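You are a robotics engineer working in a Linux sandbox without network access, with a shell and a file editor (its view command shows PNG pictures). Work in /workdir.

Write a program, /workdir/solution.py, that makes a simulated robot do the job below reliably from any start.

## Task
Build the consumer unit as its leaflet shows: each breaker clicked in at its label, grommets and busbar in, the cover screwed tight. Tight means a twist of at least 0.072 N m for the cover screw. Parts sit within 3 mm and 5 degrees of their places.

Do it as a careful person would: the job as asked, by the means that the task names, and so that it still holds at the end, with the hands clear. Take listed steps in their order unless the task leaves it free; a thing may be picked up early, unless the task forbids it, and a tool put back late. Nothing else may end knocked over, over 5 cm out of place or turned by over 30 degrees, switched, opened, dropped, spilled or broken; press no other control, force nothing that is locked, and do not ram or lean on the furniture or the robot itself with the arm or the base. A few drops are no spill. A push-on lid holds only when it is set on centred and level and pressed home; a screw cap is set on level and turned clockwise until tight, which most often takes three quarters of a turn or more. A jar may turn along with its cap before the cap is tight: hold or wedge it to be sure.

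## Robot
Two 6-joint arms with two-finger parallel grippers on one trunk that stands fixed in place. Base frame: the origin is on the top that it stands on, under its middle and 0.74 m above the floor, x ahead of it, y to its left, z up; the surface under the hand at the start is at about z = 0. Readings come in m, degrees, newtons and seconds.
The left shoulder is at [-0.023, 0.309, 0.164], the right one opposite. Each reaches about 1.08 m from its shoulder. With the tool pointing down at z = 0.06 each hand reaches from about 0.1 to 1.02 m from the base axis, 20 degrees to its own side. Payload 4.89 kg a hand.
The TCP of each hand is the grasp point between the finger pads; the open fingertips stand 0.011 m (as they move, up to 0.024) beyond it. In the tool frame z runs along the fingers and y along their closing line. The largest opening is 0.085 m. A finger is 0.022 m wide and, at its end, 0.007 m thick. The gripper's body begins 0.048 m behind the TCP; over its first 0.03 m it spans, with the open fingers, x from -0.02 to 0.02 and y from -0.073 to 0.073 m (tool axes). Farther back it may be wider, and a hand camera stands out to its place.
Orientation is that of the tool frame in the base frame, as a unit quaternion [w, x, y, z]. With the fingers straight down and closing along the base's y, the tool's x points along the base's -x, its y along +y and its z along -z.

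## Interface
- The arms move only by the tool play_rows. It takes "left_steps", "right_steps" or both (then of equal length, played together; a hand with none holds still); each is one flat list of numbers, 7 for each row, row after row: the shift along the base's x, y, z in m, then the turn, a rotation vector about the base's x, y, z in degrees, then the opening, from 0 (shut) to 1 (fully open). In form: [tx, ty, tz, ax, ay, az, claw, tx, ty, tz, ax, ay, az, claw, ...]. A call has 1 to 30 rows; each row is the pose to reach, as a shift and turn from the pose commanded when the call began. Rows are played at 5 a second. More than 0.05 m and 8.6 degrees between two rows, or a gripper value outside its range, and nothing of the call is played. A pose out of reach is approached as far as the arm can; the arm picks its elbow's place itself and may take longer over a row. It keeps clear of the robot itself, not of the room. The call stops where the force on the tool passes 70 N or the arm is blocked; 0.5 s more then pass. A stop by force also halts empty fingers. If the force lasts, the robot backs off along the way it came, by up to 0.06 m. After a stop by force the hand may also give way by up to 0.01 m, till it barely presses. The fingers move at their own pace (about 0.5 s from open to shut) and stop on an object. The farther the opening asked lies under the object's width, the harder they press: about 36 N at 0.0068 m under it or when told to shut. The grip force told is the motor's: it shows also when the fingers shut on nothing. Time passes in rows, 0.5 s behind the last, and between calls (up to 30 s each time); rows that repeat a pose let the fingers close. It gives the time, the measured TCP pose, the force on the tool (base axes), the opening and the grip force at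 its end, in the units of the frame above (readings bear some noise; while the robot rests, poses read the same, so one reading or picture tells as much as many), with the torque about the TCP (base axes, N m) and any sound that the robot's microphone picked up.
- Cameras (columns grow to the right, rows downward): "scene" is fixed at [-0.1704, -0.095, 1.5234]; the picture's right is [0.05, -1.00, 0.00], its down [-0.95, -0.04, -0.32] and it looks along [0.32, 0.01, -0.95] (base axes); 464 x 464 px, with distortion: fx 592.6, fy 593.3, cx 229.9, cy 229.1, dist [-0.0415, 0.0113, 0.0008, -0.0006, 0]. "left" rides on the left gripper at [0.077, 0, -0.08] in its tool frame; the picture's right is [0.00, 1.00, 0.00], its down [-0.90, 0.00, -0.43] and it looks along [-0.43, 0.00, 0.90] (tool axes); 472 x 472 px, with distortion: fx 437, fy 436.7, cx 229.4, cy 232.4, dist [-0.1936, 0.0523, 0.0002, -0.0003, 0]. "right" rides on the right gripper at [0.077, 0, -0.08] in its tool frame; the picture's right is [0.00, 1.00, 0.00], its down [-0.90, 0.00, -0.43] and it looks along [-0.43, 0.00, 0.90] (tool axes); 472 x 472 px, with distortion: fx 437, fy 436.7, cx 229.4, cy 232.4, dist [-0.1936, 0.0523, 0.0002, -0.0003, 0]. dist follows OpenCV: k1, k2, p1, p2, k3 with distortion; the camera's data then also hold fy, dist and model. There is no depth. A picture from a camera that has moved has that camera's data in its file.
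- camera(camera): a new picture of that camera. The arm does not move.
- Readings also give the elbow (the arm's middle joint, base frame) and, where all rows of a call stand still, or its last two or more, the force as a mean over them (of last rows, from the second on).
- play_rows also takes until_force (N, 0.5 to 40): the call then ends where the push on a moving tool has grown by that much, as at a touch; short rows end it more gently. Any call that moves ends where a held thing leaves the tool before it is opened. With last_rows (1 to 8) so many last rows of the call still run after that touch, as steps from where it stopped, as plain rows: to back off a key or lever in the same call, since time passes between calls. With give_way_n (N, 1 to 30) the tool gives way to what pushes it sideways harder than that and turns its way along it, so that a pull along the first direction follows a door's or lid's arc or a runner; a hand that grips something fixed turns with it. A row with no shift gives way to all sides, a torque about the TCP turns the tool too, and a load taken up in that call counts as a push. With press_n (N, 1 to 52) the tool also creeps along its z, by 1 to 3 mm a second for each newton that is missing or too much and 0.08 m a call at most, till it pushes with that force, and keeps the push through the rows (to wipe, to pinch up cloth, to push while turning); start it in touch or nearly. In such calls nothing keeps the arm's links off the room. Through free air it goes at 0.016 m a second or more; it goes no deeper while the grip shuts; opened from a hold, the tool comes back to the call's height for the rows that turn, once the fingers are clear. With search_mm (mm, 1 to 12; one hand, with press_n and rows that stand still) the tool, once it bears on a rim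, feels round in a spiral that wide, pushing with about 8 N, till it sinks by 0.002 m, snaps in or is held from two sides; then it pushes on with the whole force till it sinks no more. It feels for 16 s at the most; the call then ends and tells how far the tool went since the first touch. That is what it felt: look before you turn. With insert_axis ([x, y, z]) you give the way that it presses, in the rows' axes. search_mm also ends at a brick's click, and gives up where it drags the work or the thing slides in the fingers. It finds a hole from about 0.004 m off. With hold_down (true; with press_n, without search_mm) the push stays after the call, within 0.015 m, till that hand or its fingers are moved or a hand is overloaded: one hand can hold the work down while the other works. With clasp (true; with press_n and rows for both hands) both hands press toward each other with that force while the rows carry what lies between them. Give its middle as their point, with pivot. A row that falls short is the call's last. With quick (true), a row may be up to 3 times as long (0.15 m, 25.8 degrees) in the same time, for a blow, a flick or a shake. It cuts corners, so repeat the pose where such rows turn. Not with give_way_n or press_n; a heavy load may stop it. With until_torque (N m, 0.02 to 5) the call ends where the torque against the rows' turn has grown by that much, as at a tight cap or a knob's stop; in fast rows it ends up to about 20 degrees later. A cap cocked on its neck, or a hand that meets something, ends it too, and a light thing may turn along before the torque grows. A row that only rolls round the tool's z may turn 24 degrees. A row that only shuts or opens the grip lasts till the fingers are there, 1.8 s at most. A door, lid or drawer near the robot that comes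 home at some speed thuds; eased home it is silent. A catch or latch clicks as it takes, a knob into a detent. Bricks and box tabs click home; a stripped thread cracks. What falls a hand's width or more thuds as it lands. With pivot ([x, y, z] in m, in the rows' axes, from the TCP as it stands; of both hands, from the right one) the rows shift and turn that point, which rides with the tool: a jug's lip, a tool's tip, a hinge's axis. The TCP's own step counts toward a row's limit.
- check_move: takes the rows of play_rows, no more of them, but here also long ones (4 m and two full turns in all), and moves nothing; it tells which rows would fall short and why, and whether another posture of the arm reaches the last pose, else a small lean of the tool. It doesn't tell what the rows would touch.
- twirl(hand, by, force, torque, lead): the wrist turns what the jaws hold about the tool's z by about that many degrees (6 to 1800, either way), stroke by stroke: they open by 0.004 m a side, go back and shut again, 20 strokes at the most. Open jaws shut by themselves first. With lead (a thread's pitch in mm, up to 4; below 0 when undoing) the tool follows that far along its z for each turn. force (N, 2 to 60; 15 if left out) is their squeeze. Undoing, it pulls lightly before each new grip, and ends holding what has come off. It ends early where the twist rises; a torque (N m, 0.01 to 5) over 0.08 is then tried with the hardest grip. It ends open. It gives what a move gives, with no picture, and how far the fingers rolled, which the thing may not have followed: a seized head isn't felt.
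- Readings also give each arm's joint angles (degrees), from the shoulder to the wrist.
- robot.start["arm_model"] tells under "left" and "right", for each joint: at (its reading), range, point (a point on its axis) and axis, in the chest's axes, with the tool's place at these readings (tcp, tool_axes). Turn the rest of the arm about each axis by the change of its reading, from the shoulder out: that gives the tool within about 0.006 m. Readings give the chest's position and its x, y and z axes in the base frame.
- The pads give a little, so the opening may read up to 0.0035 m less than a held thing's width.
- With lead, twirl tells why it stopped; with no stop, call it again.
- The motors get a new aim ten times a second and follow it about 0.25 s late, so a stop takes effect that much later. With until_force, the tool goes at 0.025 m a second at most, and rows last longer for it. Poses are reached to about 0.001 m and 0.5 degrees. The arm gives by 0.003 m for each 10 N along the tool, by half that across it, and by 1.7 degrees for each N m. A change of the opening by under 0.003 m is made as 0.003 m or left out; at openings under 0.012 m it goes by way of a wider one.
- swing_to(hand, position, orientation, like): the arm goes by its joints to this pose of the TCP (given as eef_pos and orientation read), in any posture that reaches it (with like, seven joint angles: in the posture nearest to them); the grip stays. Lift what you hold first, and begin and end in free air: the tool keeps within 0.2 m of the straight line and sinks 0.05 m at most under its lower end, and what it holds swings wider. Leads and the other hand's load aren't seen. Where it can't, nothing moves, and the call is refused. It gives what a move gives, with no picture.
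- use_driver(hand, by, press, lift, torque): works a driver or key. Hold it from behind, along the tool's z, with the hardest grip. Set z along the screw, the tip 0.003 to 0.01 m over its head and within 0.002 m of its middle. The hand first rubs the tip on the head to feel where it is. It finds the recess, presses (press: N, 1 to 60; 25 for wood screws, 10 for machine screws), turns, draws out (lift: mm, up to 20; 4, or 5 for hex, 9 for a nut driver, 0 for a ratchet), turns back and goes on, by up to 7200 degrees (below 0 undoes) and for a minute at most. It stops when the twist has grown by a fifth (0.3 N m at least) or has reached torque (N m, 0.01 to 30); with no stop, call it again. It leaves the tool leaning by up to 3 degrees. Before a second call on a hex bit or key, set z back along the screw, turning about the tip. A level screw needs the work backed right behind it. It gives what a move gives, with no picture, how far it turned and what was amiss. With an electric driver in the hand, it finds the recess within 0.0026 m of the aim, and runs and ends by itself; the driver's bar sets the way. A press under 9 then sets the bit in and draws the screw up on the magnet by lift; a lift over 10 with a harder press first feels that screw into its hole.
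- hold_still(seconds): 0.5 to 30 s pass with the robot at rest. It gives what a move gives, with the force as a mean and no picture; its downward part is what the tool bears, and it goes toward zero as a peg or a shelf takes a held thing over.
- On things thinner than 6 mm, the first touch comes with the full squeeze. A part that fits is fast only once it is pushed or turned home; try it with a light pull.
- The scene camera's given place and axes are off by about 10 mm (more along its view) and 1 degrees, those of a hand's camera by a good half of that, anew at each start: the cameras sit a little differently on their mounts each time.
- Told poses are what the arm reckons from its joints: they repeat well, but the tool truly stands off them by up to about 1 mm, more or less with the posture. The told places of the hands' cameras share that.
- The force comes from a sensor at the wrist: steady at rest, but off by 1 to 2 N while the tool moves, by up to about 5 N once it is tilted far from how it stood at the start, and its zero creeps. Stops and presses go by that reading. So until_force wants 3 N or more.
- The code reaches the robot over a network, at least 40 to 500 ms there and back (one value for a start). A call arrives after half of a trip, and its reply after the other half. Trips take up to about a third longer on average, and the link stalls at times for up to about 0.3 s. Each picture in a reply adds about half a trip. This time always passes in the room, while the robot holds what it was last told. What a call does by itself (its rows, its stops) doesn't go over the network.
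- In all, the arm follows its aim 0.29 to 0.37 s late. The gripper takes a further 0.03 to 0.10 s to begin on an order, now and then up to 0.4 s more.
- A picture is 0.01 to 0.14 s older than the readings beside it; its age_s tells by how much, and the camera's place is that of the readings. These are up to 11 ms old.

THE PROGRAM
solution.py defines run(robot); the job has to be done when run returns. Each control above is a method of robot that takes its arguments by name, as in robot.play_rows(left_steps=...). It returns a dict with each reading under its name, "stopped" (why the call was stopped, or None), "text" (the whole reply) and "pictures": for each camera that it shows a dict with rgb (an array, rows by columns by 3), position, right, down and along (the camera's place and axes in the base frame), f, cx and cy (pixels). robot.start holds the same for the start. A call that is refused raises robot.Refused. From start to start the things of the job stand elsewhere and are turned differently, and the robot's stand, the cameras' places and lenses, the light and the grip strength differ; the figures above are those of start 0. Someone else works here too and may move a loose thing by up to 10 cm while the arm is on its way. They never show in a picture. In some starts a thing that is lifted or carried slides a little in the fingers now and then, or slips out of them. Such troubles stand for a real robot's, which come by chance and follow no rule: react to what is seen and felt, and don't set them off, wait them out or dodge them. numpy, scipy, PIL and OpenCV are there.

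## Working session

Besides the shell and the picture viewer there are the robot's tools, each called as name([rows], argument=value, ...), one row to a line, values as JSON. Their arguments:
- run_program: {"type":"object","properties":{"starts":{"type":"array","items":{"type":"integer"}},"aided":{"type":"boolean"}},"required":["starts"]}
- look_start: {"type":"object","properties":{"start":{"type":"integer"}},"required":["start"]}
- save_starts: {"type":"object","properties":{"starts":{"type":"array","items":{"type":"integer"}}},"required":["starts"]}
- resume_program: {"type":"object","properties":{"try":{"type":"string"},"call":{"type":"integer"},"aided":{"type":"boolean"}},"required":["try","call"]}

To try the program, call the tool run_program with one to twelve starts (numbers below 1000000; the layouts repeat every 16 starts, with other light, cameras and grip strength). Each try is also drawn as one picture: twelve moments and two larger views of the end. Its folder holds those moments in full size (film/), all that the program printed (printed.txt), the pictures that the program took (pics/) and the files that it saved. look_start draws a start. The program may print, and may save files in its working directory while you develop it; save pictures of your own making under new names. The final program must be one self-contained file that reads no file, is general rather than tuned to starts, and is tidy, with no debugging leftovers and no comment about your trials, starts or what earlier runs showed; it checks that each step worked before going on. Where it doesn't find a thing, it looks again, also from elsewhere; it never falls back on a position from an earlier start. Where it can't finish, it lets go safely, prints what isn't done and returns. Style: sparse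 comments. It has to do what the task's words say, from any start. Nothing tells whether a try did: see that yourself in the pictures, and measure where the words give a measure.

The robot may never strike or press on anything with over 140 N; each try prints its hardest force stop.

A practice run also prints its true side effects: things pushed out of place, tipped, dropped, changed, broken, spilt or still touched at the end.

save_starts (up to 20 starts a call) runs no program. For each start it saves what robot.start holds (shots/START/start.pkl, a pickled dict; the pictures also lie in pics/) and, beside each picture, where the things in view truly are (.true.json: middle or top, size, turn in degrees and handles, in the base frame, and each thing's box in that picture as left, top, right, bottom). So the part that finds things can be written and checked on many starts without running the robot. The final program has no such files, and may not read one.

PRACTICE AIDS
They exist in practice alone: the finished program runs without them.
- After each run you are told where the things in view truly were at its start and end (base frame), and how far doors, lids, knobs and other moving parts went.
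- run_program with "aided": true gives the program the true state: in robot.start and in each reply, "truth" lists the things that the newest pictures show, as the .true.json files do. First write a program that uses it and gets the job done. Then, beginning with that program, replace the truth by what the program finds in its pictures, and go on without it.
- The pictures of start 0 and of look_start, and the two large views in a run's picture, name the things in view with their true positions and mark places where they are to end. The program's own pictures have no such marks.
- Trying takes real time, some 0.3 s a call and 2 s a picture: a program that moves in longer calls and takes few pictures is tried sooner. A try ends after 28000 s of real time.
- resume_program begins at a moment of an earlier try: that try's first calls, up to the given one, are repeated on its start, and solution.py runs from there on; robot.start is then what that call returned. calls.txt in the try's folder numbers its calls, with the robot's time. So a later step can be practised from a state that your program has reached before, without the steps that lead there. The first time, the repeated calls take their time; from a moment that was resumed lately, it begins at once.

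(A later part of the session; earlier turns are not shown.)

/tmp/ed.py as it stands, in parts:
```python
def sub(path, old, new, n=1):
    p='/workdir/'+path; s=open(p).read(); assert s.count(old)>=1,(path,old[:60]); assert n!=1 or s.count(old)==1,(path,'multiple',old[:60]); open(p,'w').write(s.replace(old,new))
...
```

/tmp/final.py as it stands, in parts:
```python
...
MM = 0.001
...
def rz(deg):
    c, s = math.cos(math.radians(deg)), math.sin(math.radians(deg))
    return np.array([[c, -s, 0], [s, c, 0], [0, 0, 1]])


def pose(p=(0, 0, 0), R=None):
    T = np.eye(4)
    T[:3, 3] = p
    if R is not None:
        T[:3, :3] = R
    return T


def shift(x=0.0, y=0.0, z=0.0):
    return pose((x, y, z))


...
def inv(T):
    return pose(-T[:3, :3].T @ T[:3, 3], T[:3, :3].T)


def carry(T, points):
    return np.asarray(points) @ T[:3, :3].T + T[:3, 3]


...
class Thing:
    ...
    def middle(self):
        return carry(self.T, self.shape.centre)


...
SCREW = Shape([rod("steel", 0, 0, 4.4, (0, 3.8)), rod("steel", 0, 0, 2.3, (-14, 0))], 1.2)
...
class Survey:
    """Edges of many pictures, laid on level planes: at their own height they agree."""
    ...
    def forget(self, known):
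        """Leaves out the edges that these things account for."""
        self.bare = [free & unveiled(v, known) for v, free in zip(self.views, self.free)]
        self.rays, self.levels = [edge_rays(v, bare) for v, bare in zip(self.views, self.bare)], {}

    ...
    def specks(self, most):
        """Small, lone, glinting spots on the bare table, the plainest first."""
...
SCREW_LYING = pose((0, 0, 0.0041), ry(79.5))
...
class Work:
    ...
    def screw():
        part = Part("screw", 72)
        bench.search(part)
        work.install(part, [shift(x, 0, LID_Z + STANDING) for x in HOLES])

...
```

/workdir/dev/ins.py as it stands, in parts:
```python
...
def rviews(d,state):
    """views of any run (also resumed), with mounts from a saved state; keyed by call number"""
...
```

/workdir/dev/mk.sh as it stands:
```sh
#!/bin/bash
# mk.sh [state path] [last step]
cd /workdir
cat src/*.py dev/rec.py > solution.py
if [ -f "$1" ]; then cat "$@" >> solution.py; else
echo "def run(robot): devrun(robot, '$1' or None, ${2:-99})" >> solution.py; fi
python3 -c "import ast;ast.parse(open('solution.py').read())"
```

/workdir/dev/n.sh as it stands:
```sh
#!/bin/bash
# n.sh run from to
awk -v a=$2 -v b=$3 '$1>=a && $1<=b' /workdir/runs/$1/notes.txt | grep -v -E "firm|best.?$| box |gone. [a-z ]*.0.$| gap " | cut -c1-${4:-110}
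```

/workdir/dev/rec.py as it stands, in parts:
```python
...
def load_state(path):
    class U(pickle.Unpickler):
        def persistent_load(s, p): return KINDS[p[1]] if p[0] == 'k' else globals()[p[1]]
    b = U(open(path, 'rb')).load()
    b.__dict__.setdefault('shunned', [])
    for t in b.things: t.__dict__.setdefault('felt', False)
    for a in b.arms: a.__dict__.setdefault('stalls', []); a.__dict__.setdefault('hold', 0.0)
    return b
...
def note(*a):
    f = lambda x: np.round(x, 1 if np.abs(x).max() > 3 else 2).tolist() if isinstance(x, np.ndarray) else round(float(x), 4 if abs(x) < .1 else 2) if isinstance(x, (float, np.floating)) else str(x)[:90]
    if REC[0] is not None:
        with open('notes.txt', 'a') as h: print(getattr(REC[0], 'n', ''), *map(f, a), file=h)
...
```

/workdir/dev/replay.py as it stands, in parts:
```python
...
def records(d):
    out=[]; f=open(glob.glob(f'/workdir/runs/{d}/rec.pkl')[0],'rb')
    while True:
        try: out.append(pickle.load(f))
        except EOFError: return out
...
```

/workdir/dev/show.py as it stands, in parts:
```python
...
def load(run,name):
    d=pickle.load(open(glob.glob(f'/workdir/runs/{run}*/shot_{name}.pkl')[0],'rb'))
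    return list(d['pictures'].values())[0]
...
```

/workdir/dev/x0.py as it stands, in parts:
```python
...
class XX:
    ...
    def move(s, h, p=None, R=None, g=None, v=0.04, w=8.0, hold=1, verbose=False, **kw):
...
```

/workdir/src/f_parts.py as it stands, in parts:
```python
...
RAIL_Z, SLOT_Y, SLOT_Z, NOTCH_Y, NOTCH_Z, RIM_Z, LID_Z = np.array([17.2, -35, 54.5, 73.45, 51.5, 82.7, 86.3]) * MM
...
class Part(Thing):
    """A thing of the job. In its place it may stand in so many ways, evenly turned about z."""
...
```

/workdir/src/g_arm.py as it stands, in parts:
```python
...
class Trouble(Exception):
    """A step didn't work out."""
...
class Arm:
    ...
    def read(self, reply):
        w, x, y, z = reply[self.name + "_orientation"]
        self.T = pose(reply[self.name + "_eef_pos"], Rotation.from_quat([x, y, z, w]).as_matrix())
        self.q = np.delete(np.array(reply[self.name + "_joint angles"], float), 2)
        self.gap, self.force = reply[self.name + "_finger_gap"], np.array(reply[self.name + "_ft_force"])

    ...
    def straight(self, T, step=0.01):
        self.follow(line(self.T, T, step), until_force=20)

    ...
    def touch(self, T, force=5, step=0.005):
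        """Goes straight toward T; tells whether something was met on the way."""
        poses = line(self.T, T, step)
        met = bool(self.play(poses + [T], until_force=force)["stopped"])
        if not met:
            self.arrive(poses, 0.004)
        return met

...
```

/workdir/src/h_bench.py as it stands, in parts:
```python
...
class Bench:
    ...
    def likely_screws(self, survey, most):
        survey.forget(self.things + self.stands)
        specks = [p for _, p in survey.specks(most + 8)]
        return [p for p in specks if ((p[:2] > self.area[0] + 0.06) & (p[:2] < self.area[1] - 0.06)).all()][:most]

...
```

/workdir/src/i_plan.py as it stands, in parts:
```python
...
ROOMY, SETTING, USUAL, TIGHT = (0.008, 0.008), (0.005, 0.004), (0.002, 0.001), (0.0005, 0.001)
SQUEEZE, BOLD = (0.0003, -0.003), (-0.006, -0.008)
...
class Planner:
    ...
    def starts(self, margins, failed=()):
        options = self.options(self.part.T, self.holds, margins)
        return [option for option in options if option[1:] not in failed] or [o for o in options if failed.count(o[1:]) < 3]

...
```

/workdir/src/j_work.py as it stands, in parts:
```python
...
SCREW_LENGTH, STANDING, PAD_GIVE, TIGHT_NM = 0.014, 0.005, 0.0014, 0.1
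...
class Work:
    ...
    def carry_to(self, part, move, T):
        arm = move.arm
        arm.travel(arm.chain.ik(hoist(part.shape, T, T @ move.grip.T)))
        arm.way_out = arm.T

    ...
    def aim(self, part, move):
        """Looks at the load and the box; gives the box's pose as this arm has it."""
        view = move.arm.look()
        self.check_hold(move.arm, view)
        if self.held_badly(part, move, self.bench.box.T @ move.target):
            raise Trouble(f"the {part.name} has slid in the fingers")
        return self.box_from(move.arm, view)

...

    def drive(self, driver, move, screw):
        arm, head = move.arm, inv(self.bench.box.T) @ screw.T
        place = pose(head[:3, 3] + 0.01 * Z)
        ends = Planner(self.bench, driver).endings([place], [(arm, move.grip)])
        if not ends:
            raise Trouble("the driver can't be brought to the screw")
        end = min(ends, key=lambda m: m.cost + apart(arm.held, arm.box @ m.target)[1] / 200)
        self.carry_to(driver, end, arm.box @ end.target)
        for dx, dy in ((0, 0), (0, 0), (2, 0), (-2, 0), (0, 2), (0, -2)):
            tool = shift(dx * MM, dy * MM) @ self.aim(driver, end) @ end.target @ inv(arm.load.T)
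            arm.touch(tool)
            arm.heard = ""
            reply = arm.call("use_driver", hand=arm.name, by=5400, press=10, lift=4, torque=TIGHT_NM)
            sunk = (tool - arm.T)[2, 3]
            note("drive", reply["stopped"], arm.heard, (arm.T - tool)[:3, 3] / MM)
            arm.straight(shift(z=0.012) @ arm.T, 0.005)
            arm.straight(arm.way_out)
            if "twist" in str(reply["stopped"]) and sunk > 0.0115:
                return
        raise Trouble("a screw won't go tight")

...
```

View /workdir/v/a.png

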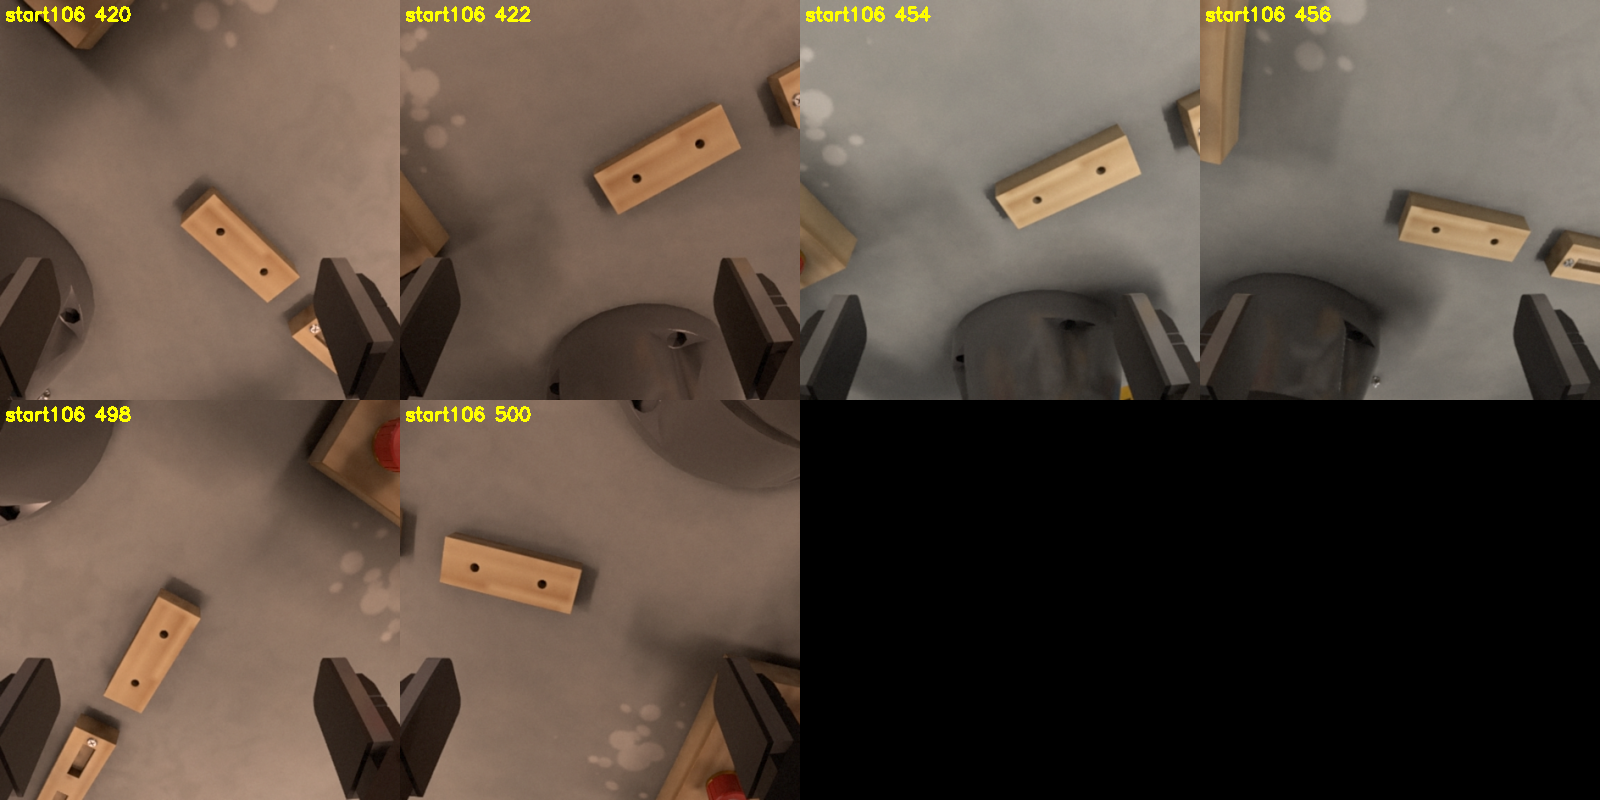

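```bash
cd /workdir/dev; export OMP_NUM_THREADS=1 OPENBLAS_NUM_THREADS=1; cat ins.py; cat > /tmp/q.py <<'EOF'
from ins import *
recs=records('045_start106')
last=None
for k,(n,kw,r) in enumerate(recs):
    t=[x for x in (r.get('truth') or []) if 'screw' in x['name'] and 'driver' not in x['name'] and 'centre' in x]
    s=sorted((x['name'],np.round(x['centre'],3).tolist()) for x in t)
    if s and s!=last and n in('camera','start'): print(k,s); last=s
b=load_state(glob.glob('/workdir/runs/045_start106/state_00*')[0])
print(b.specks)
for t in b.things: print(t.name,t.middle.round(3))
EOF
cp /tmp/q.py q.py; python3 q.py; ./n.sh 045_start106 320 376 170; cat ../src/e_find.py
```

```text
from t_det import *
def run_views(d,state='survey'):
    b=load_state(sorted(glob.glob(f'/workdir/runs/{d}/state_{state}_*.pkl'))[0]); b2,vs=views_of(d)
    for a,a2 in zip(b.arms,b2.arms): a2.mount[:]=a.mount; a2.box=a.box
    return b,{v.call:v for v in vs}
def rviews(d,state):
    """views of any run (also resumed), with mounts from a saved state; keyed by call number"""
    b=load_state(glob.glob('/workdir/runs/'+state)[0]); recs=records(d); V={}
    try: n0=int(open(glob.glob(f'/workdir/runs/{d}/log.txt')[0]).readline().split()[0])-1
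    except Exception: n0=0
    for k,(n,kw,r) in enumerate(recs):
        if 'left_eef_pos' in r:
            for a in b.arms: a.read(r)
        if n=='camera':
            a=b.arms[HANDS.index(kw['camera'])]
            class Rb: camera=staticmethod(lambda camera,r=r:decode(r))
            b.robot=Rb; v=a.look(); v.arm=a; v.call=k+n0; v.tool=a.T; v.gap=a.gap; v.truth=r.get('truth'); V[v.call]=v
    return b,V
def bgr(v,gam=.8): return (255*(np.clip(v.rgb,0,255)[...,::-1]/255)**gam).astype(np.uint8)
5 [('cover screw', [0.158, 0.333, 0.004])]
19 [('cover screw', [0.071, 0.319, 0.003]), ('cover screw', [0.158, 0.333, 0.004])]
27 [('cover screw', [0.158, 0.333, 0.004])]
103 [('cover screw', [0.071, 0.319, 0.003]), ('cover screw', [0.158, 0.333, 0.004])]
106 [('cover screw', [0.071, 0.319, 0.003])]
329 [('cover screw', [0.071, 0.319, 0.003]), ('cover screw', [0.158, 0.333, 0.004])]
337 [('cover screw', [-0.008, 0.331, 0.003]), ('cover screw', [0.158, 0.333, 0.004])]
373 [('cover screw', [-0.008, 0.331, 0.003]), ('cover screw', [0.319, 0.317, 0.003])]
387 [('cover screw', [-0.008, 0.331, 0.003]), ('cover screw', [0.356, 0.091, 0.122])]
389 [('cover screw', [-0.008, 0.331, 0.003]), ('cover screw', [0.351, 0.09, 0.106])]
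416 [('cover screw', [0.355, 0.089, 0.086])]
420 [('cover screw', [-0.008, 0.331, 0.003]), ('cover screw', [0.355, 0.089, 0.086])]
422 [('cover screw', [0.355, 0.089, 0.086])]
442 [('cover screw', [-0.008, 0.331, 0.003]), ('cover screw', [0.355, 0.089, 0.086])]
444 [('cover screw', [0.355, 0.089, 0.086])]
448 [('cover screw', [-0.008, 0.331, 0.003])]
466 [('cover screw', [0.355, 0.089, 0.086])]
476 [('cover screw', [-0.008, 0.331, 0.003]), ('cover screw', [0.355, 0.089, 0.086])]
482 [('cover screw', [-0.008, 0.331, 0.003])]
[array([0.076     , 0.32170989, 0.003     ]), array([0.162     , 0.33170989, 0.003     ]), array([ 0.34      , -0.26429011,  0.003     ]), array([0.218     , 0.37370989, 0.003     ])]
box [ 0.356 -0.015  0.042]
cover [0.343 0.285 0.015]
rack [0.212 0.08  0.008]
holder [0.217 0.325 0.007]
leaflet [0.633 0.026 0.082]
block [ 0.484 -0.291  0.035]
driver [ 0.477 -0.292  0.116]
blanking piece [ 0.267 -0.398  0.036]
oven breaker [ 0.189 -0.317  0.04 ]
socket breaker [ 0.397 -0.416  0.041]
hob breaker [ 0.387 -0.207  0.041]
fan breaker [ 0.343 -0.3    0.041]
lighting breaker [ 0.267 -0.254  0.04 ]
earth leakage breaker [ 0.253 -0.164  0.04 ]
main switch [ 0.091 -0.161  0.017]
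foreign [0.327 0.535 0.042]
grommet [0.249 0.092 0.015]
grommet [0.112 0.147 0.015]
grommet [0.121 0.23  0.015]
busbar [ 0.161 -0.049  0.013]
320 search [-0.98, 0.57, -0.06] [0.0, 0.5, -1.9]
322 press [-0.78, 0.57, -0.56] [0.1, 0.5, -0.5] 
325 seated 0.71 219.6 [0.45, -0.25, -0.09] 0.57
325 == 14 screw 1 871 570
331 speck [0.08, 0.32, 0.0] 0.79
331 plan screw left False 4.37 0.64
334    free 0.81
334 locate screw 0.81 [0.0, 0.0, 0.0] 0.0 
337    free 0.4
337 locate screw 0.36 [-5.0, -0.6, 0.0] 0.0 
337 TROUBLE the screw has moved
343 speck [0.07, 0.32, 0.0] 0.3
353 speck [0.16, 0.33, 0.0] 0.77
353 search 3 [] [0.16, 0.33, 0.0] [-0.98, 0.0, 0.18]
353 plan screw left False -0.14 0.87
357    free 0.79
357 locate screw 0.78 [0.0, 0.0, 0.0] 0.0 
360    free 0.78
360 locate screw 0.73 [-1.8, 2.2, 0.0] 0.0 
364 down [-0.0, 0.05, -0.96] 0.11
369 set [0.3, -0.87, 0.64]
375 speck [0.32, 0.32, 0.0] 0.79
375 plan screw left True 0.97 1.0


# ---------------------------------------------------------------- searching the table

CELL, BINS = 0.002, 12


def unveiled(view, things):
    """Which pixels show none of these things."""
    coarse = view.size // 4 + 1
    rays, eye = view.rays(np.indices(coarse).reshape(2, -1).T * 4.0), view.T[:3, 3]
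    ground = eye + rays * (eye[2] / np.maximum(-rays[:, 2:], 0.1))
    free = in_sight(eye, ground, things).reshape(coarse)
    free = cv2.erode(free.astype(np.uint8), np.ones((3, 3), np.uint8))
    u, v = ((np.arange(n) + 2) // 4 for n in view.size)
    return free[np.ix_(u.clip(0, coarse[0] - 1), v.clip(0, coarse[1] - 1))].T > 0


def edge_rays(view, free):
    """The picture's edge points as pairs of rays, a step apart along the edge, and their strengths."""
    gx, gy = (cv2.Sobel(view.rgb, cv2.CV_32F, *d) / 8 for d in ((1, 0), (0, 1)))
    xx, yy, xy = (gx * gx).sum(2), (gy * gy).sum(2), (gx * gy).sum(2)
    size = np.sqrt(xx + yy)
    v, u = np.nonzero((size > 1.5 * view.grain) & free)
    angle = np.arctan2(2 * xy[v, u], (xx - yy)[v, u]) / 2
    uv, normal = np.c_[u, v].astype(float), np.c_[np.cos(angle), np.sin(angle)]
    a, c = (ndimage.map_coordinates(size, (uv + s * normal).T[::-1], order=1) for s in (-1, 1))
    b = size[v, u]
    peak = (b >= a) & (b > c) & ((uv > 1) & (uv < view.size - 2)).all(1)
    uv = (uv + normal * (0.5 * (a - c) / np.where(peak, a - 2 * b + c, -1))[:, None])[peak]
    strength = (b ** 2 / (b ** 2 + (3 * view.grain) ** 2))[peak]
    return view.rays(uv), view.rays(uv + normal[peak, ::-1] * [-1, 1]), strength


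class Survey:
    """Edges of many pictures, laid on level planes: at their own height they agree."""

    def __init__(self, views, low, high):
        self.views, self.low = views, np.array(low, float)
        self.size = np.ceil((np.array(high) - low) / CELL).astype(int)
        self.free = [unveiled(v, v.hides) for v in views]
        self.forget([])

    def forget(self, known):
        """Leaves out the edges that these things account for."""
        self.bare = [free & unveiled(v, known) for v, free in zip(self.views, self.free)]
        self.rays, self.levels = [edge_rays(v, bare) for v, bare in zip(self.views, self.bare)], {}

    def grid(self, every, z):
        coarse = self.size // every + 1
        return np.c_[self.low + np.indices(coarse).reshape(2, -1).T * every * CELL, np.full(coarse.prod(), z)], coarse

    def spread_out(self, values, coarse, every):
        warp = np.array([[every, 0, 0], [0, every, 0]], float)
        return cv2.warpAffine(values.reshape(coarse).astype(np.float32), warp, tuple(map(int, self.size[::-1])),
                              borderMode=cv2.BORDER_REPLICATE)

    def cover(self, z):
        """How many pictures show each cell of this level."""
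        (grid, coarse), count = self.grid(6, z), 0
        for view, free in zip(self.views, self.free):
            uv = view.project(grid)
            u, v = np.clip(uv, 0, view.size - 1).astype(int).T
            count = count + (free[v, u] & ((uv > 1) & (uv < view.size - 2)).all(1))
        return self.spread_out(count, coarse, 6)

    def level(self, z):
        z = round(z / 0.003) * 0.003
        if z not in self.levels:
            total = np.zeros((*self.size, BINS), np.float32)
            for view, (a, b, strength) in zip(self.views, self.rays):
                eye = view.T[:3, 3]
                p, q = (eye[:2] + r[:, :2] * ((z - eye[2]) / np.minimum(r[:, 2], -1e-3))[:, None] for r in (a, b))
                cell = np.round((p - self.low) / CELL).astype(int)
                keep = ((cell >= 0) & (cell < self.size)).all(1) & (a[:, 2] < -0.4)
                if not keep.any():
                    continue
                bins = np.arctan2(*(q - p)[keep].T[::-1]) / np.pi * BINS
                first = cell[keep].min(0)
                i, j = (cell[keep] - first).T
                marks = np.zeros((i.max() + 1, j.max() + 1, BINS), np.float32)
                for k in (np.floor(bins), np.ceil(bins)):
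                    np.maximum.at(marks, (i, j, k.astype(int) % BINS), strength[keep])
                marks = cv2.addWeighted(marks, 1 / 3, cv2.dilate(marks, np.ones((3, 3), np.uint8)), 2 / 3, 0)
                total[first[0]:first[0] + len(marks), first[1]:first[1] + marks.shape[1]] += marks
            total = np.ascontiguousarray(total.transpose(2, 0, 1)) / (np.maximum(self.cover(z), 1) + 0.7)
            self.levels[z] = (100 * np.clip(total - cv2.blur(total.mean(0), (9, 9)), 0, 1)).astype(np.uint8)
        return self.levels[z]

    def sweep(self, shape, rest, most, span=180, taken=()):
        """The likeliest poses of a shape that rests like this, with their shares of matching edges."""
        centre = carry(rest, shape.centre) * [1, 1, 0]
        points, tangents = shape.outline(carry(inv(rest), centre + Z))
        P, along = carry(rest, points) - centre, tangents @ rest[:3, :3].T
        eyes = [carry(inv(rest), centre + rz(a) @ [0.3, 0, 1]) for a in range(45, 360, 90)]
        open_sky = sum(shape.cast(eye, points - eye)[0] > 1 - 0.8 * MM for eye in eyes)
        keep = np.flatnonzero((np.abs(along[:, 2]) < 0.9) & (open_sky >= 3) & (P[:, 2] < 0.085))
        keep = keep[np.unique(np.linspace(0, len(keep) - 1, 70).astype(int))]
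        P, along = P[keep], along[keep]
        radius = np.hypot(P[:, 0], P[:, 1]).max()
        size = np.ptp(P, axis=0)
        slim = [1.1 * size[0], 0] if size[0] > 1.5 * size[1] and size[1] < 0.03 else None
        pad, (n, m) = int(radius / CELL) + 2, self.size
        maps = {z: np.pad(self.level(z), ((0, 0), (pad, pad), (pad, pad))) for z in set(P[:, 2].round(3))}
        best, yaws = np.zeros((n, m), np.uint16), np.zeros((n, m), np.float32)
        for yaw in np.linspace(-span, span, math.ceil(2 * span / min(10, math.degrees(0.004 / radius))) + 1):
            cells = np.round((P @ rz(yaw).T)[:, :2] / CELL).astype(int) + pad
            bins = np.round((np.arctan2(along[:, 1], along[:, 0]) + math.radians(yaw)) / np.pi * BINS).astype(int)
            total = np.zeros((n, m), np.uint16)
            for z, k, (i, j) in zip(P[:, 2].round(3), bins % BINS, cells):
                total += maps[z][k, i:i + n, j:j + m]
            if slim:
                step = np.round(rz(yaw)[:2, :2] @ slim / CELL).astype(int)
                total = cv2.subtract(total, (np.roll(total, step, (0, 1)) + np.roll(total, -step, (0, 1))) // 3)
            yaws[total > best] = yaw
            best = np.maximum(best, total)
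        for thing in taken:
            self.fill(best, carry(thing.T, thing.shape.corners), 0)
        found = []
        for _ in range(most):
            i, j = np.unravel_index(best.argmax(), best.shape)
            place = pose([*(self.low + CELL * np.array([i, j])), 0], rz(yaws[i, j]))
            found.append((best[i, j] / 100 / len(P), place @ pose(-centre) @ rest))
            cv2.circle(best, (int(j), int(i)), 5, 0, -1)
        return found

    def pick_out(self, wanted, known, tilted, hints):
        """The things that show best, with their scores; wanted holds (name, shape, rests, how many), hints (name, pose)."""
        found, best = [], []
        for name, shape, rests, count in wanted:
            guesses = [T for rest in rests for _, T in self.sweep(shape, rest, count + 2, taken=known)]
            for T in guesses:
                T, score, seen = fit(shape, T, self.views, reaches=(5, 3, 2, 2), others=known)
                found.append((score * (seen > 25), count, Thing(name, shape, T)))
                hints = hints + [(name, T)] * bool(tilted and score > 0.3)
            for T in (T for hinted, T in hints if hinted is name):
                T, score, seen = fit(shape, T, self.views, TILTED if tilted else ON_TABLE, reaches=(8, 6, 4, 3, 2, 2), others=known)
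                found.append(((score - 0.05 * tilted) * (seen > 25) * is_borne(shape, T, known), count, Thing(name, shape, T)))
        found = [(score - 0.5 * max(0, off_colour(t.shape, t.T, self.views, known) - 0.3), count, t) for score, count, t in found if score > 0.3]
        for score, count, thing in sorted(found, key=lambda f: -f[0]):
            fresh = not any(t.shape is thing.shape and np.linalg.norm(t.middle - thing.middle) < 0.008 for t in known)
            if fresh and sum(t.name is thing.name for _, t in best) < count and not overlaps(thing, [t for _, t in best]):
                best.append((score, thing))
        return best

    def specks(self, most):
        """Small, lone, glinting spots on the bare table, the plainest first."""
        grid, coarse = self.grid(1, 0.003)
        total, count = np.zeros((2, *coarse), np.float32)
        for view, bare in zip(self.views, self.bare):
            light = np.log(view.rgb.mean(2) + 8)
            busy = cv2.GaussianBlur(np.abs(light - cv2.GaussianBlur(light, (0, 0), 2.5)), (0, 0), 1.5)
            uv = view.project(grid).reshape(*coarse, 2).astype(np.float32)
            shown = cv2.remap(bare.astype(np.float32), uv, None, cv2.INTER_NEAREST)
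            total += shown * np.sqrt(cv2.remap(busy, uv, None, cv2.INTER_LINEAR))
            count += shown
        busy = (total / (count + 0.1)) ** 2
        ring = np.abs(np.hypot(*np.indices((21, 21)) - 10) - 8.5) < 1.5
        lone = cv2.GaussianBlur(busy, (0, 0), 2) - 0.6 * cv2.dilate(busy, ring.astype(np.uint8))
        lone[cv2.erode(count, np.ones((3, 3), np.uint8)) < 1] = 0
        found = []
        for _ in range(most):
            i, j = np.unravel_index(lone.argmax(), lone.shape)
            found.append((float(lone[i, j]), np.array([*(self.low + CELL * np.array([i, j])), 0.003])))
            cv2.circle(lone, (int(j), int(i)), 7, 0, -1)
        return found

    def fill(self, chart, points, value):
        cells = np.round((points[:, :2] - self.low) / CELL).astype(np.int32)[:, ::-1]
        cv2.fillConvexPoly(chart, cv2.convexHull(np.ascontiguousarray(cells)), value)

    def foreign(self, things):
        """Blocks around the coloured patches of the table that no known thing accounts for."""
        grid, coarse = self.grid(3, 0.01)
        seen, coloured = np.zeros((2, len(grid)))
        for view in self.views:
            free = view.sees(grid, things)
            if free.sum() > 100:
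                colours = np.log(view.sample(view.project(grid[free]))[:, 0] + 8)
                hues = colours[:, [0, 2]] - colours[:, [1]]
                seen[free] += 1
                coloured[free] += np.linalg.norm(hues - np.median(hues, 0), axis=1) > 0.2
        mask = (self.spread_out(coloured > 0.7 * seen, coarse, 3) > 0.5).astype(np.uint8)
        mask = cv2.morphologyEx(mask, cv2.MORPH_OPEN, np.ones((7, 7), np.uint8))
        blocks = []
        for outline in cv2.findContours(mask, cv2.RETR_EXTERNAL, cv2.CHAIN_APPROX_SIMPLE)[0]:
            middle, size, yaw = cv2.minAreaRect(np.ascontiguousarray(outline[..., ::-1]))
            a, b = np.array(size) * CELL / 2 / MM
            if min(a, b) > 16:
                shape = Shape([box("wood", a + 3, b + 3, (0, 25)), box("wood", a - 15, b - 15, (0, 85))], 1000)
                blocks.append(Thing("foreign", shape, pose([*(self.low + CELL * np.array(middle)), 0], rz(yaw))))
        return blocks


ROUGH = spread((20, 20, 10), (0.8, 0.8, 5))


def spot_box(view, around, reach, rest, span):
    """Where one picture, taken at its word, has the box."""
    guesses = Survey([view], around[:2] - reach - 0.15, around[:2] + reach + 0.15).sweep(BASE, rest, 3, span)
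    fits = [fit(BASE, T @ turn(rz(a)), [view], ROUGH, reaches=(8, 6, 4, 3, 2, 2)) for _, T in guesses for a in (0, 180)]
    return max(fits, key=lambda f: f[1] * f[2] ** 0.3)


def calibrate(mount, T, views):
    """Fits the box and the hand camera's true place together; mount is changed in place."""
    mount[:] = np.eye(4)
    pinned = []
    for view in views:
        place, score, _ = spot_box(view, T[:3, 3], 0.02, turn(rz(heading(T[:3, 0]))), 2)
        if score > 0.5:
            pinned.append((place, Edges(BASE, place, view).pin(place)))
    if len(pinned) < 3:
        return T, 0.0
    yaw = heading(sum(place[:3, 0] for place, _ in pinned))
    pinned = [e for place, e in pinned if place[:3, 0] @ rz(yaw)[:, 0] > 0]
    T = T0 = pose(T[:3, 3] * [1, 1, 0], rz(yaw))
    x, sigma = np.zeros(12), np.r_[spread((30, 30, 0.5), (0.2, 0.2, 10)), spread((5, 5, 9), (0.6, 0.6, 0.6))]
    for reach in (100, 20, 4, 3, 2):
        seen = pinned if reach > 10 else [Edges(BASE, T, v).search(T, reach) for v in views]
        for width in (0.8, 0.55, 0.4):
            H, b = np.diag(sigma ** -2.0), -x / sigma ** 2
            for e in seen:
                miss, w, P, slope = e.match(T, width * reach)
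                J = np.c_[twist_rows(P, slope, T[:3, 3], np.eye(3)),
                          -twist_rows(P, slope, e.view.T[:3, 3], e.view.told[:3, :3])]
                H += J.T @ (J * w[:, None])
                b += J.T @ (miss * w)
            x = x + np.linalg.solve(H, b)
            T, mount[:] = nudge(T0, x[:6], T0[:3, 3], np.eye(3)), pose(x[6:9], from_rotvec(x[9:]))
    return T, sorted(e.match(T, 1.6)[1].sum() / max(e.weight.sum(), 1) for e in seen)[1]
```

```bash
cd /workdir/dev; export OMP_NUM_THREADS=1 OPENBLAS_NUM_THREADS=1; cat > q.py <<'EOF'
from ins import *
from t_why2 import why
np.set_printoptions(suppress=True,precision=3,linewidth=170)
b,V=rviews('045_start106','045_start106/state_14*')
print(b.area)
for sel in ([c for c in V if 338<c<352],[c for c in V if 423<c<452],[c for c in V if 423<c<452 or 470<c<497]):
    vs=[V[c] for c in sel]
    S=Survey(vs,b.area[0]-[0.04,0],b.area[1]); S.forget(b.things+b.stands)
    print(sel,[(round(s*1000,1),p[:2].round(3).tolist()) for s,p in S.specks(8)])
t=[x for x in V[420].truth if 'cover screw' in x['name']]; print(t)
for yaw in range(0,360,45):
    p=Part('screw',72); p.T=pose((-0.008,0.331,0),rz(yaw))@pose(-carry(SCREW_LYING,SCREW.centre)*[1,1,0])@SCREW_LYING; b.things.append(p)
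    P=Planner(b,p); print(yaw,[(len(o:=P.starts(m)),o and (o[0][1].name,round(o[0][0],1))) for m in (USUAL,SQUEEZE,BOLD)]); b.things.remove(p)
EOF
python3 q.py; python3 - <<'EOF'
import cv2,numpy as np
a=cv2.imread('/workdir/runs/045_start106/pics/000_scene.png') if __import__('os').path.exists('/workdir/runs/045_start106/pics/000_scene.png') else cv2.imread('/workdir/start0/pics/000_scene.png')
cv2.imwrite('/workdir/v/a.png',cv2.resize(a,None,fx=1.6,fy=1.6))
EOF
```

```text
[[-0.06 -0.6 ]
 [ 0.67  0.6 ]]
[341, 343, 345, 347, 349, 351] [(86.2, [-0.004, 0.332]), (85.7, [0.16, 0.332]), (25.1, [0.348, 0.41]), (24.4, [0.372, 0.43]), (17.0, [0.31, 0.436]), (15.7, [0.374, 0.454]), (10.5, [-0.076, 0.21]), (8.6, [0.212, 0.258])]
[424, 426, 428, 430, 432, 434, 438, 440, 442, 444, 446, 448, 450] [(87.0, [-0.002, 0.332]), (44.1, [-0.092, -0.11]), (38.0, [-0.074, -0.214]), (36.4, [-0.074, -0.306]), (36.0, [-0.074, -0.252]), (34.0, [-0.074, -0.194]), (32.5, [-0.076, -0.32]), (30.2, [-0.074, -0.268])]
[424, 426, 428, 430, 432, 434, 438, 440, 442, 444, 446, 448, 450, 472, 474, 476, 478, 480, 482, 485, 488, 490, 492, 494, 496] [(103.6, [-0.004, 0.332]), (51.4, [-0.072, 0.318]), (43.2, [-0.074, 0.072]), (31.8, [0.38, 0.458]), (29.1, [0.584, 0.6]), (28.9, [0.632, 0.594]), (27.8, [0.67, 0.594]), (25.9, [0.554, 0.596])]
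[{'name': 'cover screw', 'centre': [-0.008, 0.331, 0.003], 'size': [0.009, 0.009, 0.018], 'yaw': 62.0, 'tilt': 80, 'foot_top_z': [-0.004, 0.011]}, {'name': 'cover screw', 'centre': [0.355, 0.089, 0.086], 'size': [0.009, 0.009, 0.018], 'yaw': 102.0, 'tilt': 0, 'foot_top_z': [0.077, 0.095]}]
0 [(23, ('left', np.float64(1.0))), (35, ('left', np.float64(1.0))), (44, ('left', np.float64(1.0)))]
45 [(16, ('left', np.float64(0.3))), (30, ('left', np.float64(0.3))), (37, ('left', np.float64(0.3)))]
90 [(24, ('left', np.float64(1.3))), (31, ('left', np.float64(1.3))), (48, ('left', np.float64(1.3)))]
135 [(29, ('left', np.float64(2.3))), (38, ('left', np.float64(2.3))), (54, ('left', np.float64(2.3)))]
180 [(37, ('left', np.float64(0.3))), (44, ('left', np.float64(0.3))), (59, ('left', np.float64(0.3)))]
225 [(38, ('left', np.float64(0.3))), (46, ('left', np.float64(0.3))), (63, ('left', np.float64(0.3)))]
270 [(32, ('left', np.float64(1.3))), (38, ('left', np.float64(1.3))), (65, ('left', np.float64(1.3)))]
315 [(30, ('left', np.float64(1.7))), (37, ('left', np.float64(1.7))), (59, ('left', np.float64(1.7)))]
```

View /workdir/v/a.png

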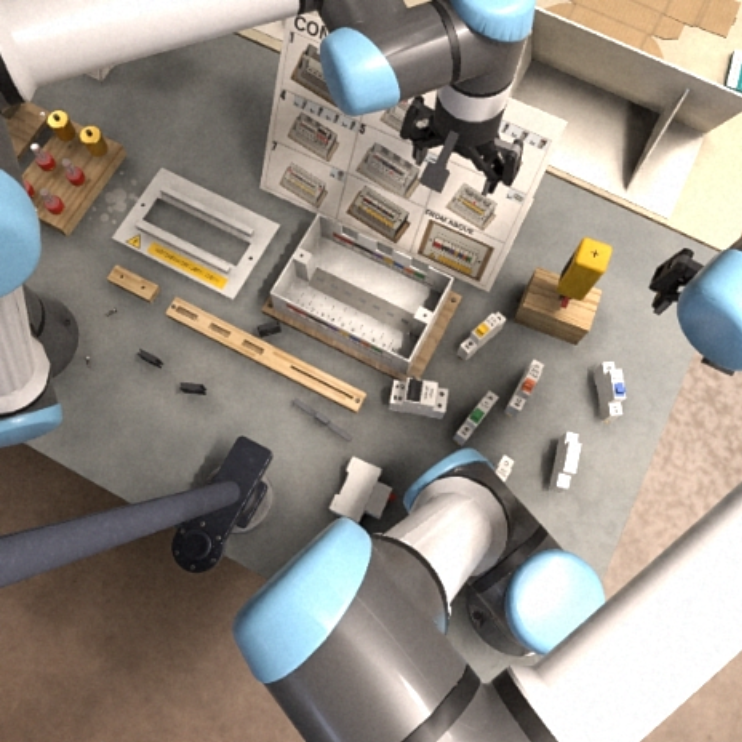

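```bash
cd /workdir; cat > /tmp/p1.py <<'EOF'
exec(open('/tmp/ed.py').read())
sub('src/h_bench.py','((p[:2] > self.area[0] + 0.06) & (p[:2] < self.area[1] - 0.06)).all()','((p[:2] > self.area[0] + 0.005) & (p[:2] < self.area[1] - 0.02)).all()')
sub('src/j_work.py','''        self.carry_to(driver, end, arm.box @ end.target)
        for dx, dy''','''        self.carry_to(driver, end, arm.box @ end.target)
        self.gauge(driver, end)
        for dx, dy''')
sub('src/j_work.py','''    def drive(self, driver, move, screw):''','''    def gauge(self, driver, move):
        """Finds how far the bit stands out of the hand by setting it on the cover, beside the screw."""
        arm = move.arm
        on_lid = self.aim(driver, move) @ shift(0, 0.015, LID_Z - move.target[2, 3]) @ move.target @ inv(arm.load.T)
        if not (arm.touch(shift(z=0.01) @ on_lid) or arm.touch(shift(z=-0.01) @ on_lid, 3, 0.001)):
            raise Trouble("the driver's bit doesn't meet the cover")
        note("gauge", (arm.T - on_lid)[:3, 3] / MM, arm.force)
        arm.load.T = shift(z=(arm.T - on_lid)[2, 3] + PAD_GIVE) @ arm.load.T
        arm.straight(arm.way_out)

    def drive(self, driver, move, screw):''')
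EOF
python3 /tmp/p1.py; ls runs/045_start10[467]/state_1[45]*; dev/mk.sh '045_start107/state_15*,045_start104/state_15*,045_start106/state_14*'
```

```text
runs/045_start104/state_14_374.pkl
runs/045_start104/state_15_425.pkl
runs/045_start106/state_14_412.pkl
runs/045_start107/state_14_412.pkl
runs/045_start107/state_15_459.pkl
```

resume_program(try="045_start107", call=459, aided=true)

```text
start 107: the program ran to its end; ended at 1340 s after 40 calls; force stops 0; side effects: none; picture: runs/046_start107/film.png
truly, at the start (base frame, m): comb busbar middle [0.094, -0.014, 0.014], turned -74.0 degrees; cable grommet middle [0.147, 0.28, 0.015], turned 123.0 degrees; cable grommet middle [0.147, 0.209, 0.015], turned -80.0 degrees; consumer unit cover middle [0.362, 0.267, 0.013], turned -96.0 degrees; main switch middle [0.482, -0.426, 0.018], turned 27.0 degrees; earth leakage breaker middle [0.142, -0.157, 0.018], turned 19.0 degrees; oven breaker middle [0.306, -0.311, 0.041], turned -82.0 degrees; hob breaker middle [0.361, -0.208, 0.041], turned -70.0 degrees; socket breaker middle [0.328, -0.422, 0.041], turned -95.0 degrees; fan breaker middle [0.186, -0.273, 0.041], turned -108.0 degrees; lighting breaker middle [0.392, -0.271, 0.041], turned -89.0 degrees; blanking piece middle [0.186, -0.333, 0.036], turned -109.0 degrees; cover screw middle [0.245, 0.405, 0.003], turned 84.0 degrees; cover screw middle [0.237, 0.284, 0.004], turned -153.0 degrees; consumer unit leaflet middle [0.61, 0.075, 0.133], turned -93.0 degrees; electric cross screwdriver middle [0.491, -0.283, 0.159], turned -101.0 degrees
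truly, at the end (base frame, m): consumer unit cover middle [0.355, -0.015, 0.09], turned -90.0 degrees; main switch middle [0.355, 0.057, 0.058], turned -90.0 degrees; earth leakage breaker middle [0.355, 0.021, 0.058], turned -90.0 degrees; oven breaker middle [0.355, -0.006, 0.058], turned -90.0 degrees; hob breaker middle [0.355, -0.024, 0.058], turned -90.0 degrees; socket breaker middle [0.355, -0.042, 0.058], turned -90.0 degrees; fan breaker middle [0.355, -0.06, 0.058], turned -90.0 degrees; lighting breaker middle [0.355, -0.078, 0.058], turned -90.0 degrees; blanking piece middle [0.355, -0.096, 0.053], turned 91.0 degrees
truly, parts that move: way bar (green end pushed in: it drives in; red: o slides from -5 (shut) to 5 (open) mm: 5 at the start, 5 to 5 on the way, 5 at the end
```

resume_program(try="045_start106", call=412, aided=true)

```text
start 106: the program ran to its end; ended at 1541 s after 140 calls; force stops 0; side effects: none; picture: runs/047_start106/film.png
truly, at the start (base frame, m): comb busbar middle [0.16, -0.05, 0.014], turned 83.0 degrees; cable grommet middle [0.12, 0.23, 0.015], turned 90.0 degrees; cable grommet middle [0.11, 0.147, 0.015], turned 113.0 degrees; cable grommet middle [0.247, 0.092, 0.015], turned -47.0 degrees; consumer unit cover middle [0.341, 0.286, 0.013], turned -90.0 degrees; main switch middle [0.09, -0.161, 0.018], turned -116.0 degrees; earth leakage breaker middle [0.252, -0.164, 0.041], turned -163.0 degrees; oven breaker middle [0.189, -0.317, 0.041], turned -96.0 degrees; hob breaker middle [0.387, -0.206, 0.041], turned -110.0 degrees; socket breaker middle [0.396, -0.415, 0.041], turned -59.0 degrees; fan breaker middle [0.342, -0.299, 0.041], turned -92.0 degrees; lighting breaker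 middle [0.266, -0.253, 0.041], turned -101.0 degrees; blanking piece middle [0.266, -0.397, 0.036], turned -78.0 degrees; electric cross screwdriver middle [0.482, -0.29, 0.159], turned -84.0 degrees; consumer unit leaflet middle [0.561, 0.027, 0.133], turned -89.0 degrees; way bar (green end pushed in: it drives in; red: o middle [0.478, -0.291, 0.108], slid to 0.005 (shut -0.005, open 0.005)
truly, at the end (base frame, m): consumer unit cover middle [0.355, -0.014, 0.09], turned -90.0 degrees; main switch middle [0.355, 0.057, 0.058], turned -90.0 degrees; earth leakage breaker middle [0.355, 0.021, 0.058], turned -90.0 degrees; oven breaker middle [0.355, -0.006, 0.058], turned -90.0 degrees; hob breaker middle [0.355, -0.024, 0.058], turned -90.0 degrees; socket breaker middle [0.355, -0.042, 0.058], turned -90.0 degrees; fan breaker middle [0.355, -0.06, 0.058], turned -90.0 degrees; lighting breaker middle [0.355, -0.078, 0.058], turned -90.0 degrees; blanking piece middle [0.355, -0.096, 0.053], turned 90.0 degrees; cover screw middle [0.355, -0.119, 0.081], turned -20.0 degrees
truly, parts that move: way bar (green end pushed in: it drives in; red: o slides from -5 (shut) to 5 (open) mm: 5 at the start, 5 to 5 on the way, 5 at the end; electric cross screwdriver shaft turns from 0 (shut) to 360 (open) degrees: 0 at the start, 0 to 0 on the way, 0 at the end
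```

```bash
cd /workdir; cut -c1-170 runs/046_start107/notes.txt; cut -c1-170 runs/047_start106/notes.txt
```

```text
459 == 16 tightening 0 0
459 plan driver right True 0.33 1.0
464 locate driver 0.63 [-0.63, -2.12, -0.1] 0.92 
467 locate driver 0.61 [-0.16, 1.35, -0.8] 0.64 
467 down [-0.45, 0.79, 1.14] 0.95
468 gap 0.042 0.042
471    firm 0.52 slid 0.62
471 in hand 0.62 [0.6, -0.6, 6.3] [0.17, 0.32, -0.04]
471 box 0.74 196.8 [0.22, -0.11, 0.19]
473 gauge [-0.1, 0.05, -2.99] [-1.3, 0.4, -1.6]
475    firm 0.58 slid 0.58
475 in hand 0.58 [1.42, -0.23, 0.28] [-0.0, 0.37, -0.07]
475 box 0.74 196.8 [0.08, -0.14, 0.26]
477 drive the twist has grown click [-5.4, 5.1, -15.8]
481    firm 0.6 slid 0.61
481 in hand 0.6 [-1.82, 0.55, 0.38] [-0.03, -0.49, -0.04]
481 box 0.8 90.4 [0.04, 0.5, 0.14]
483 gauge [-0.19, -0.26, -1.93] [-1.4, 0.4, -1.4]
485    firm 0.59 slid 0.62
485 in hand 0.59 [-0.27, -0.16, 0.41] [0.05, -0.13, -0.16]
485 box 0.79 89.8 [0.09, 0.54, 0.08]
487 drive the twist has grown click [-2.1, -0.3, -15.6]
491    firm 0.6 slid 0.61
491 in hand 0.6 [0.67, -0.68, 0.56] [0.16, 0.15, 0.06]
492 home [0.4, -1.2, 53.1]
495 home [1.75, -0.83, -0.13]
497 == DONE 1333 81 3 115
412 == 15 screw 2 0 0
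418 speck [0.34, -0.26, 0.0] 0.15
422 speck [0.22, 0.37, 0.0] 0.51
456 speck [-0.0, 0.33, 0.0] 0.86
456 search 14 [] [-0.01, 0.33, 0.0] [-0.98, 0.0, 0.18]
456 plan screw left False 1.39 0.5
459    free 0.84
459 locate screw 0.83 [0.0, 0.0, 0.0] 0.0 
462    free 0.84
462 locate screw 0.82 [-0.4, 0.4, 0.0] 0.0 
465 down [-0.35, -0.13, -0.86] 0.15
466 gap 0.0087 0.0089
471 set [-0.13, 0.49, 0.74]
477 speck [0.12, 0.22, 0.0] 0.8
477 plan screw right True 1.08 1.0
480    free 0.75
480 locate screw 0.74 [0.0, 0.0, 0.0] 0.0 
483    free 0.79
483 locate screw 0.75 [0.4, -3.2, 0.0] 0.0 
489 down [0.21, -0.2, -0.96] 0.54
490 gap 0.0093 0.0089
494 box 0.7 294.8 [-0.27, -0.27, -0.65]
496 box 0.7 305.4 [-0.09, -0.22, -0.67]
498 level 1.32 toward [0.17, 0.97]
501 probe [0.0, 0.0] [-0.02, 0.31, 0.1]
507 probe [0.0, -1.4] [0.28, -1.19, 0.1]
510 probe [-1.6, -0.2] [-1.72, -0.09, 0.0]
516 probe [1.6, 0.4] [0.5, 1.5, -8.1]
518 == 16 tightening 1404 132
518 plan driver right True 0.32 1.0
520 locate driver 0.52 [1.61, -1.07, -0.29] 0.86 
523 locate driver 0.58 [-0.68, 1.98, -0.89] 0.82 
523 down [-0.02, 1.09, 1.29] 0.76
524 gap 0.042 0.042
527    firm 0.56 slid 0.61
527 in hand 0.56 [-1.32, -1.22, 0.71] [0.59, -0.42, -0.38]
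527 box 0.79 96.0 [-0.74, -0.06, 0.08]
529 gauge [0.69, -0.17, -1.82] [-0.5, -0.4, -1.7]
531    firm 0.58 slid 0.62
531 in hand 0.58 [-0.08, -0.29, 0.7] [0.03, 0.0, -0.04]
531 box 0.78 94.6 [-0.67, -0.2, 0.05]
533 drive the twist has grown click [-1.4, -1.4, -16.0]
537    firm 0.59 slid 0.6
537 in hand 0.59 [0.38, 0.6, 0.25] [-0.08, 0.17, 0.4]
537 box 0.67 186.0 [0.22, 0.46, -0.58]
539 gauge [-0.13, -0.7, -1.81] [-1.0, -0.9, -1.7]
541    firm 0.6 slid 0.6
541 in hand 0.6 [-0.22, -0.51, 0.53] [0.06, -0.04, 0.26]
541 box 0.68 186.0 [0.13, 0.2, -0.6]
543 drive the twist has grown click [-2.2, 1.6, -16.1]
547    firm 0.59 slid 0.59
547 in hand 0.59 [-0.09, 0.18, 0.01] [-0.05, -0.0, 0.06]
548 home [0.19, -0.43, -0.95]
550 == DONE 1533 196 23 228
```

```bash
cd /workdir; sed -i 's/sunk > 0.0115/sunk > 0.0133/' src/j_work.py; dev/mk.sh
```

```text
(no output)
```

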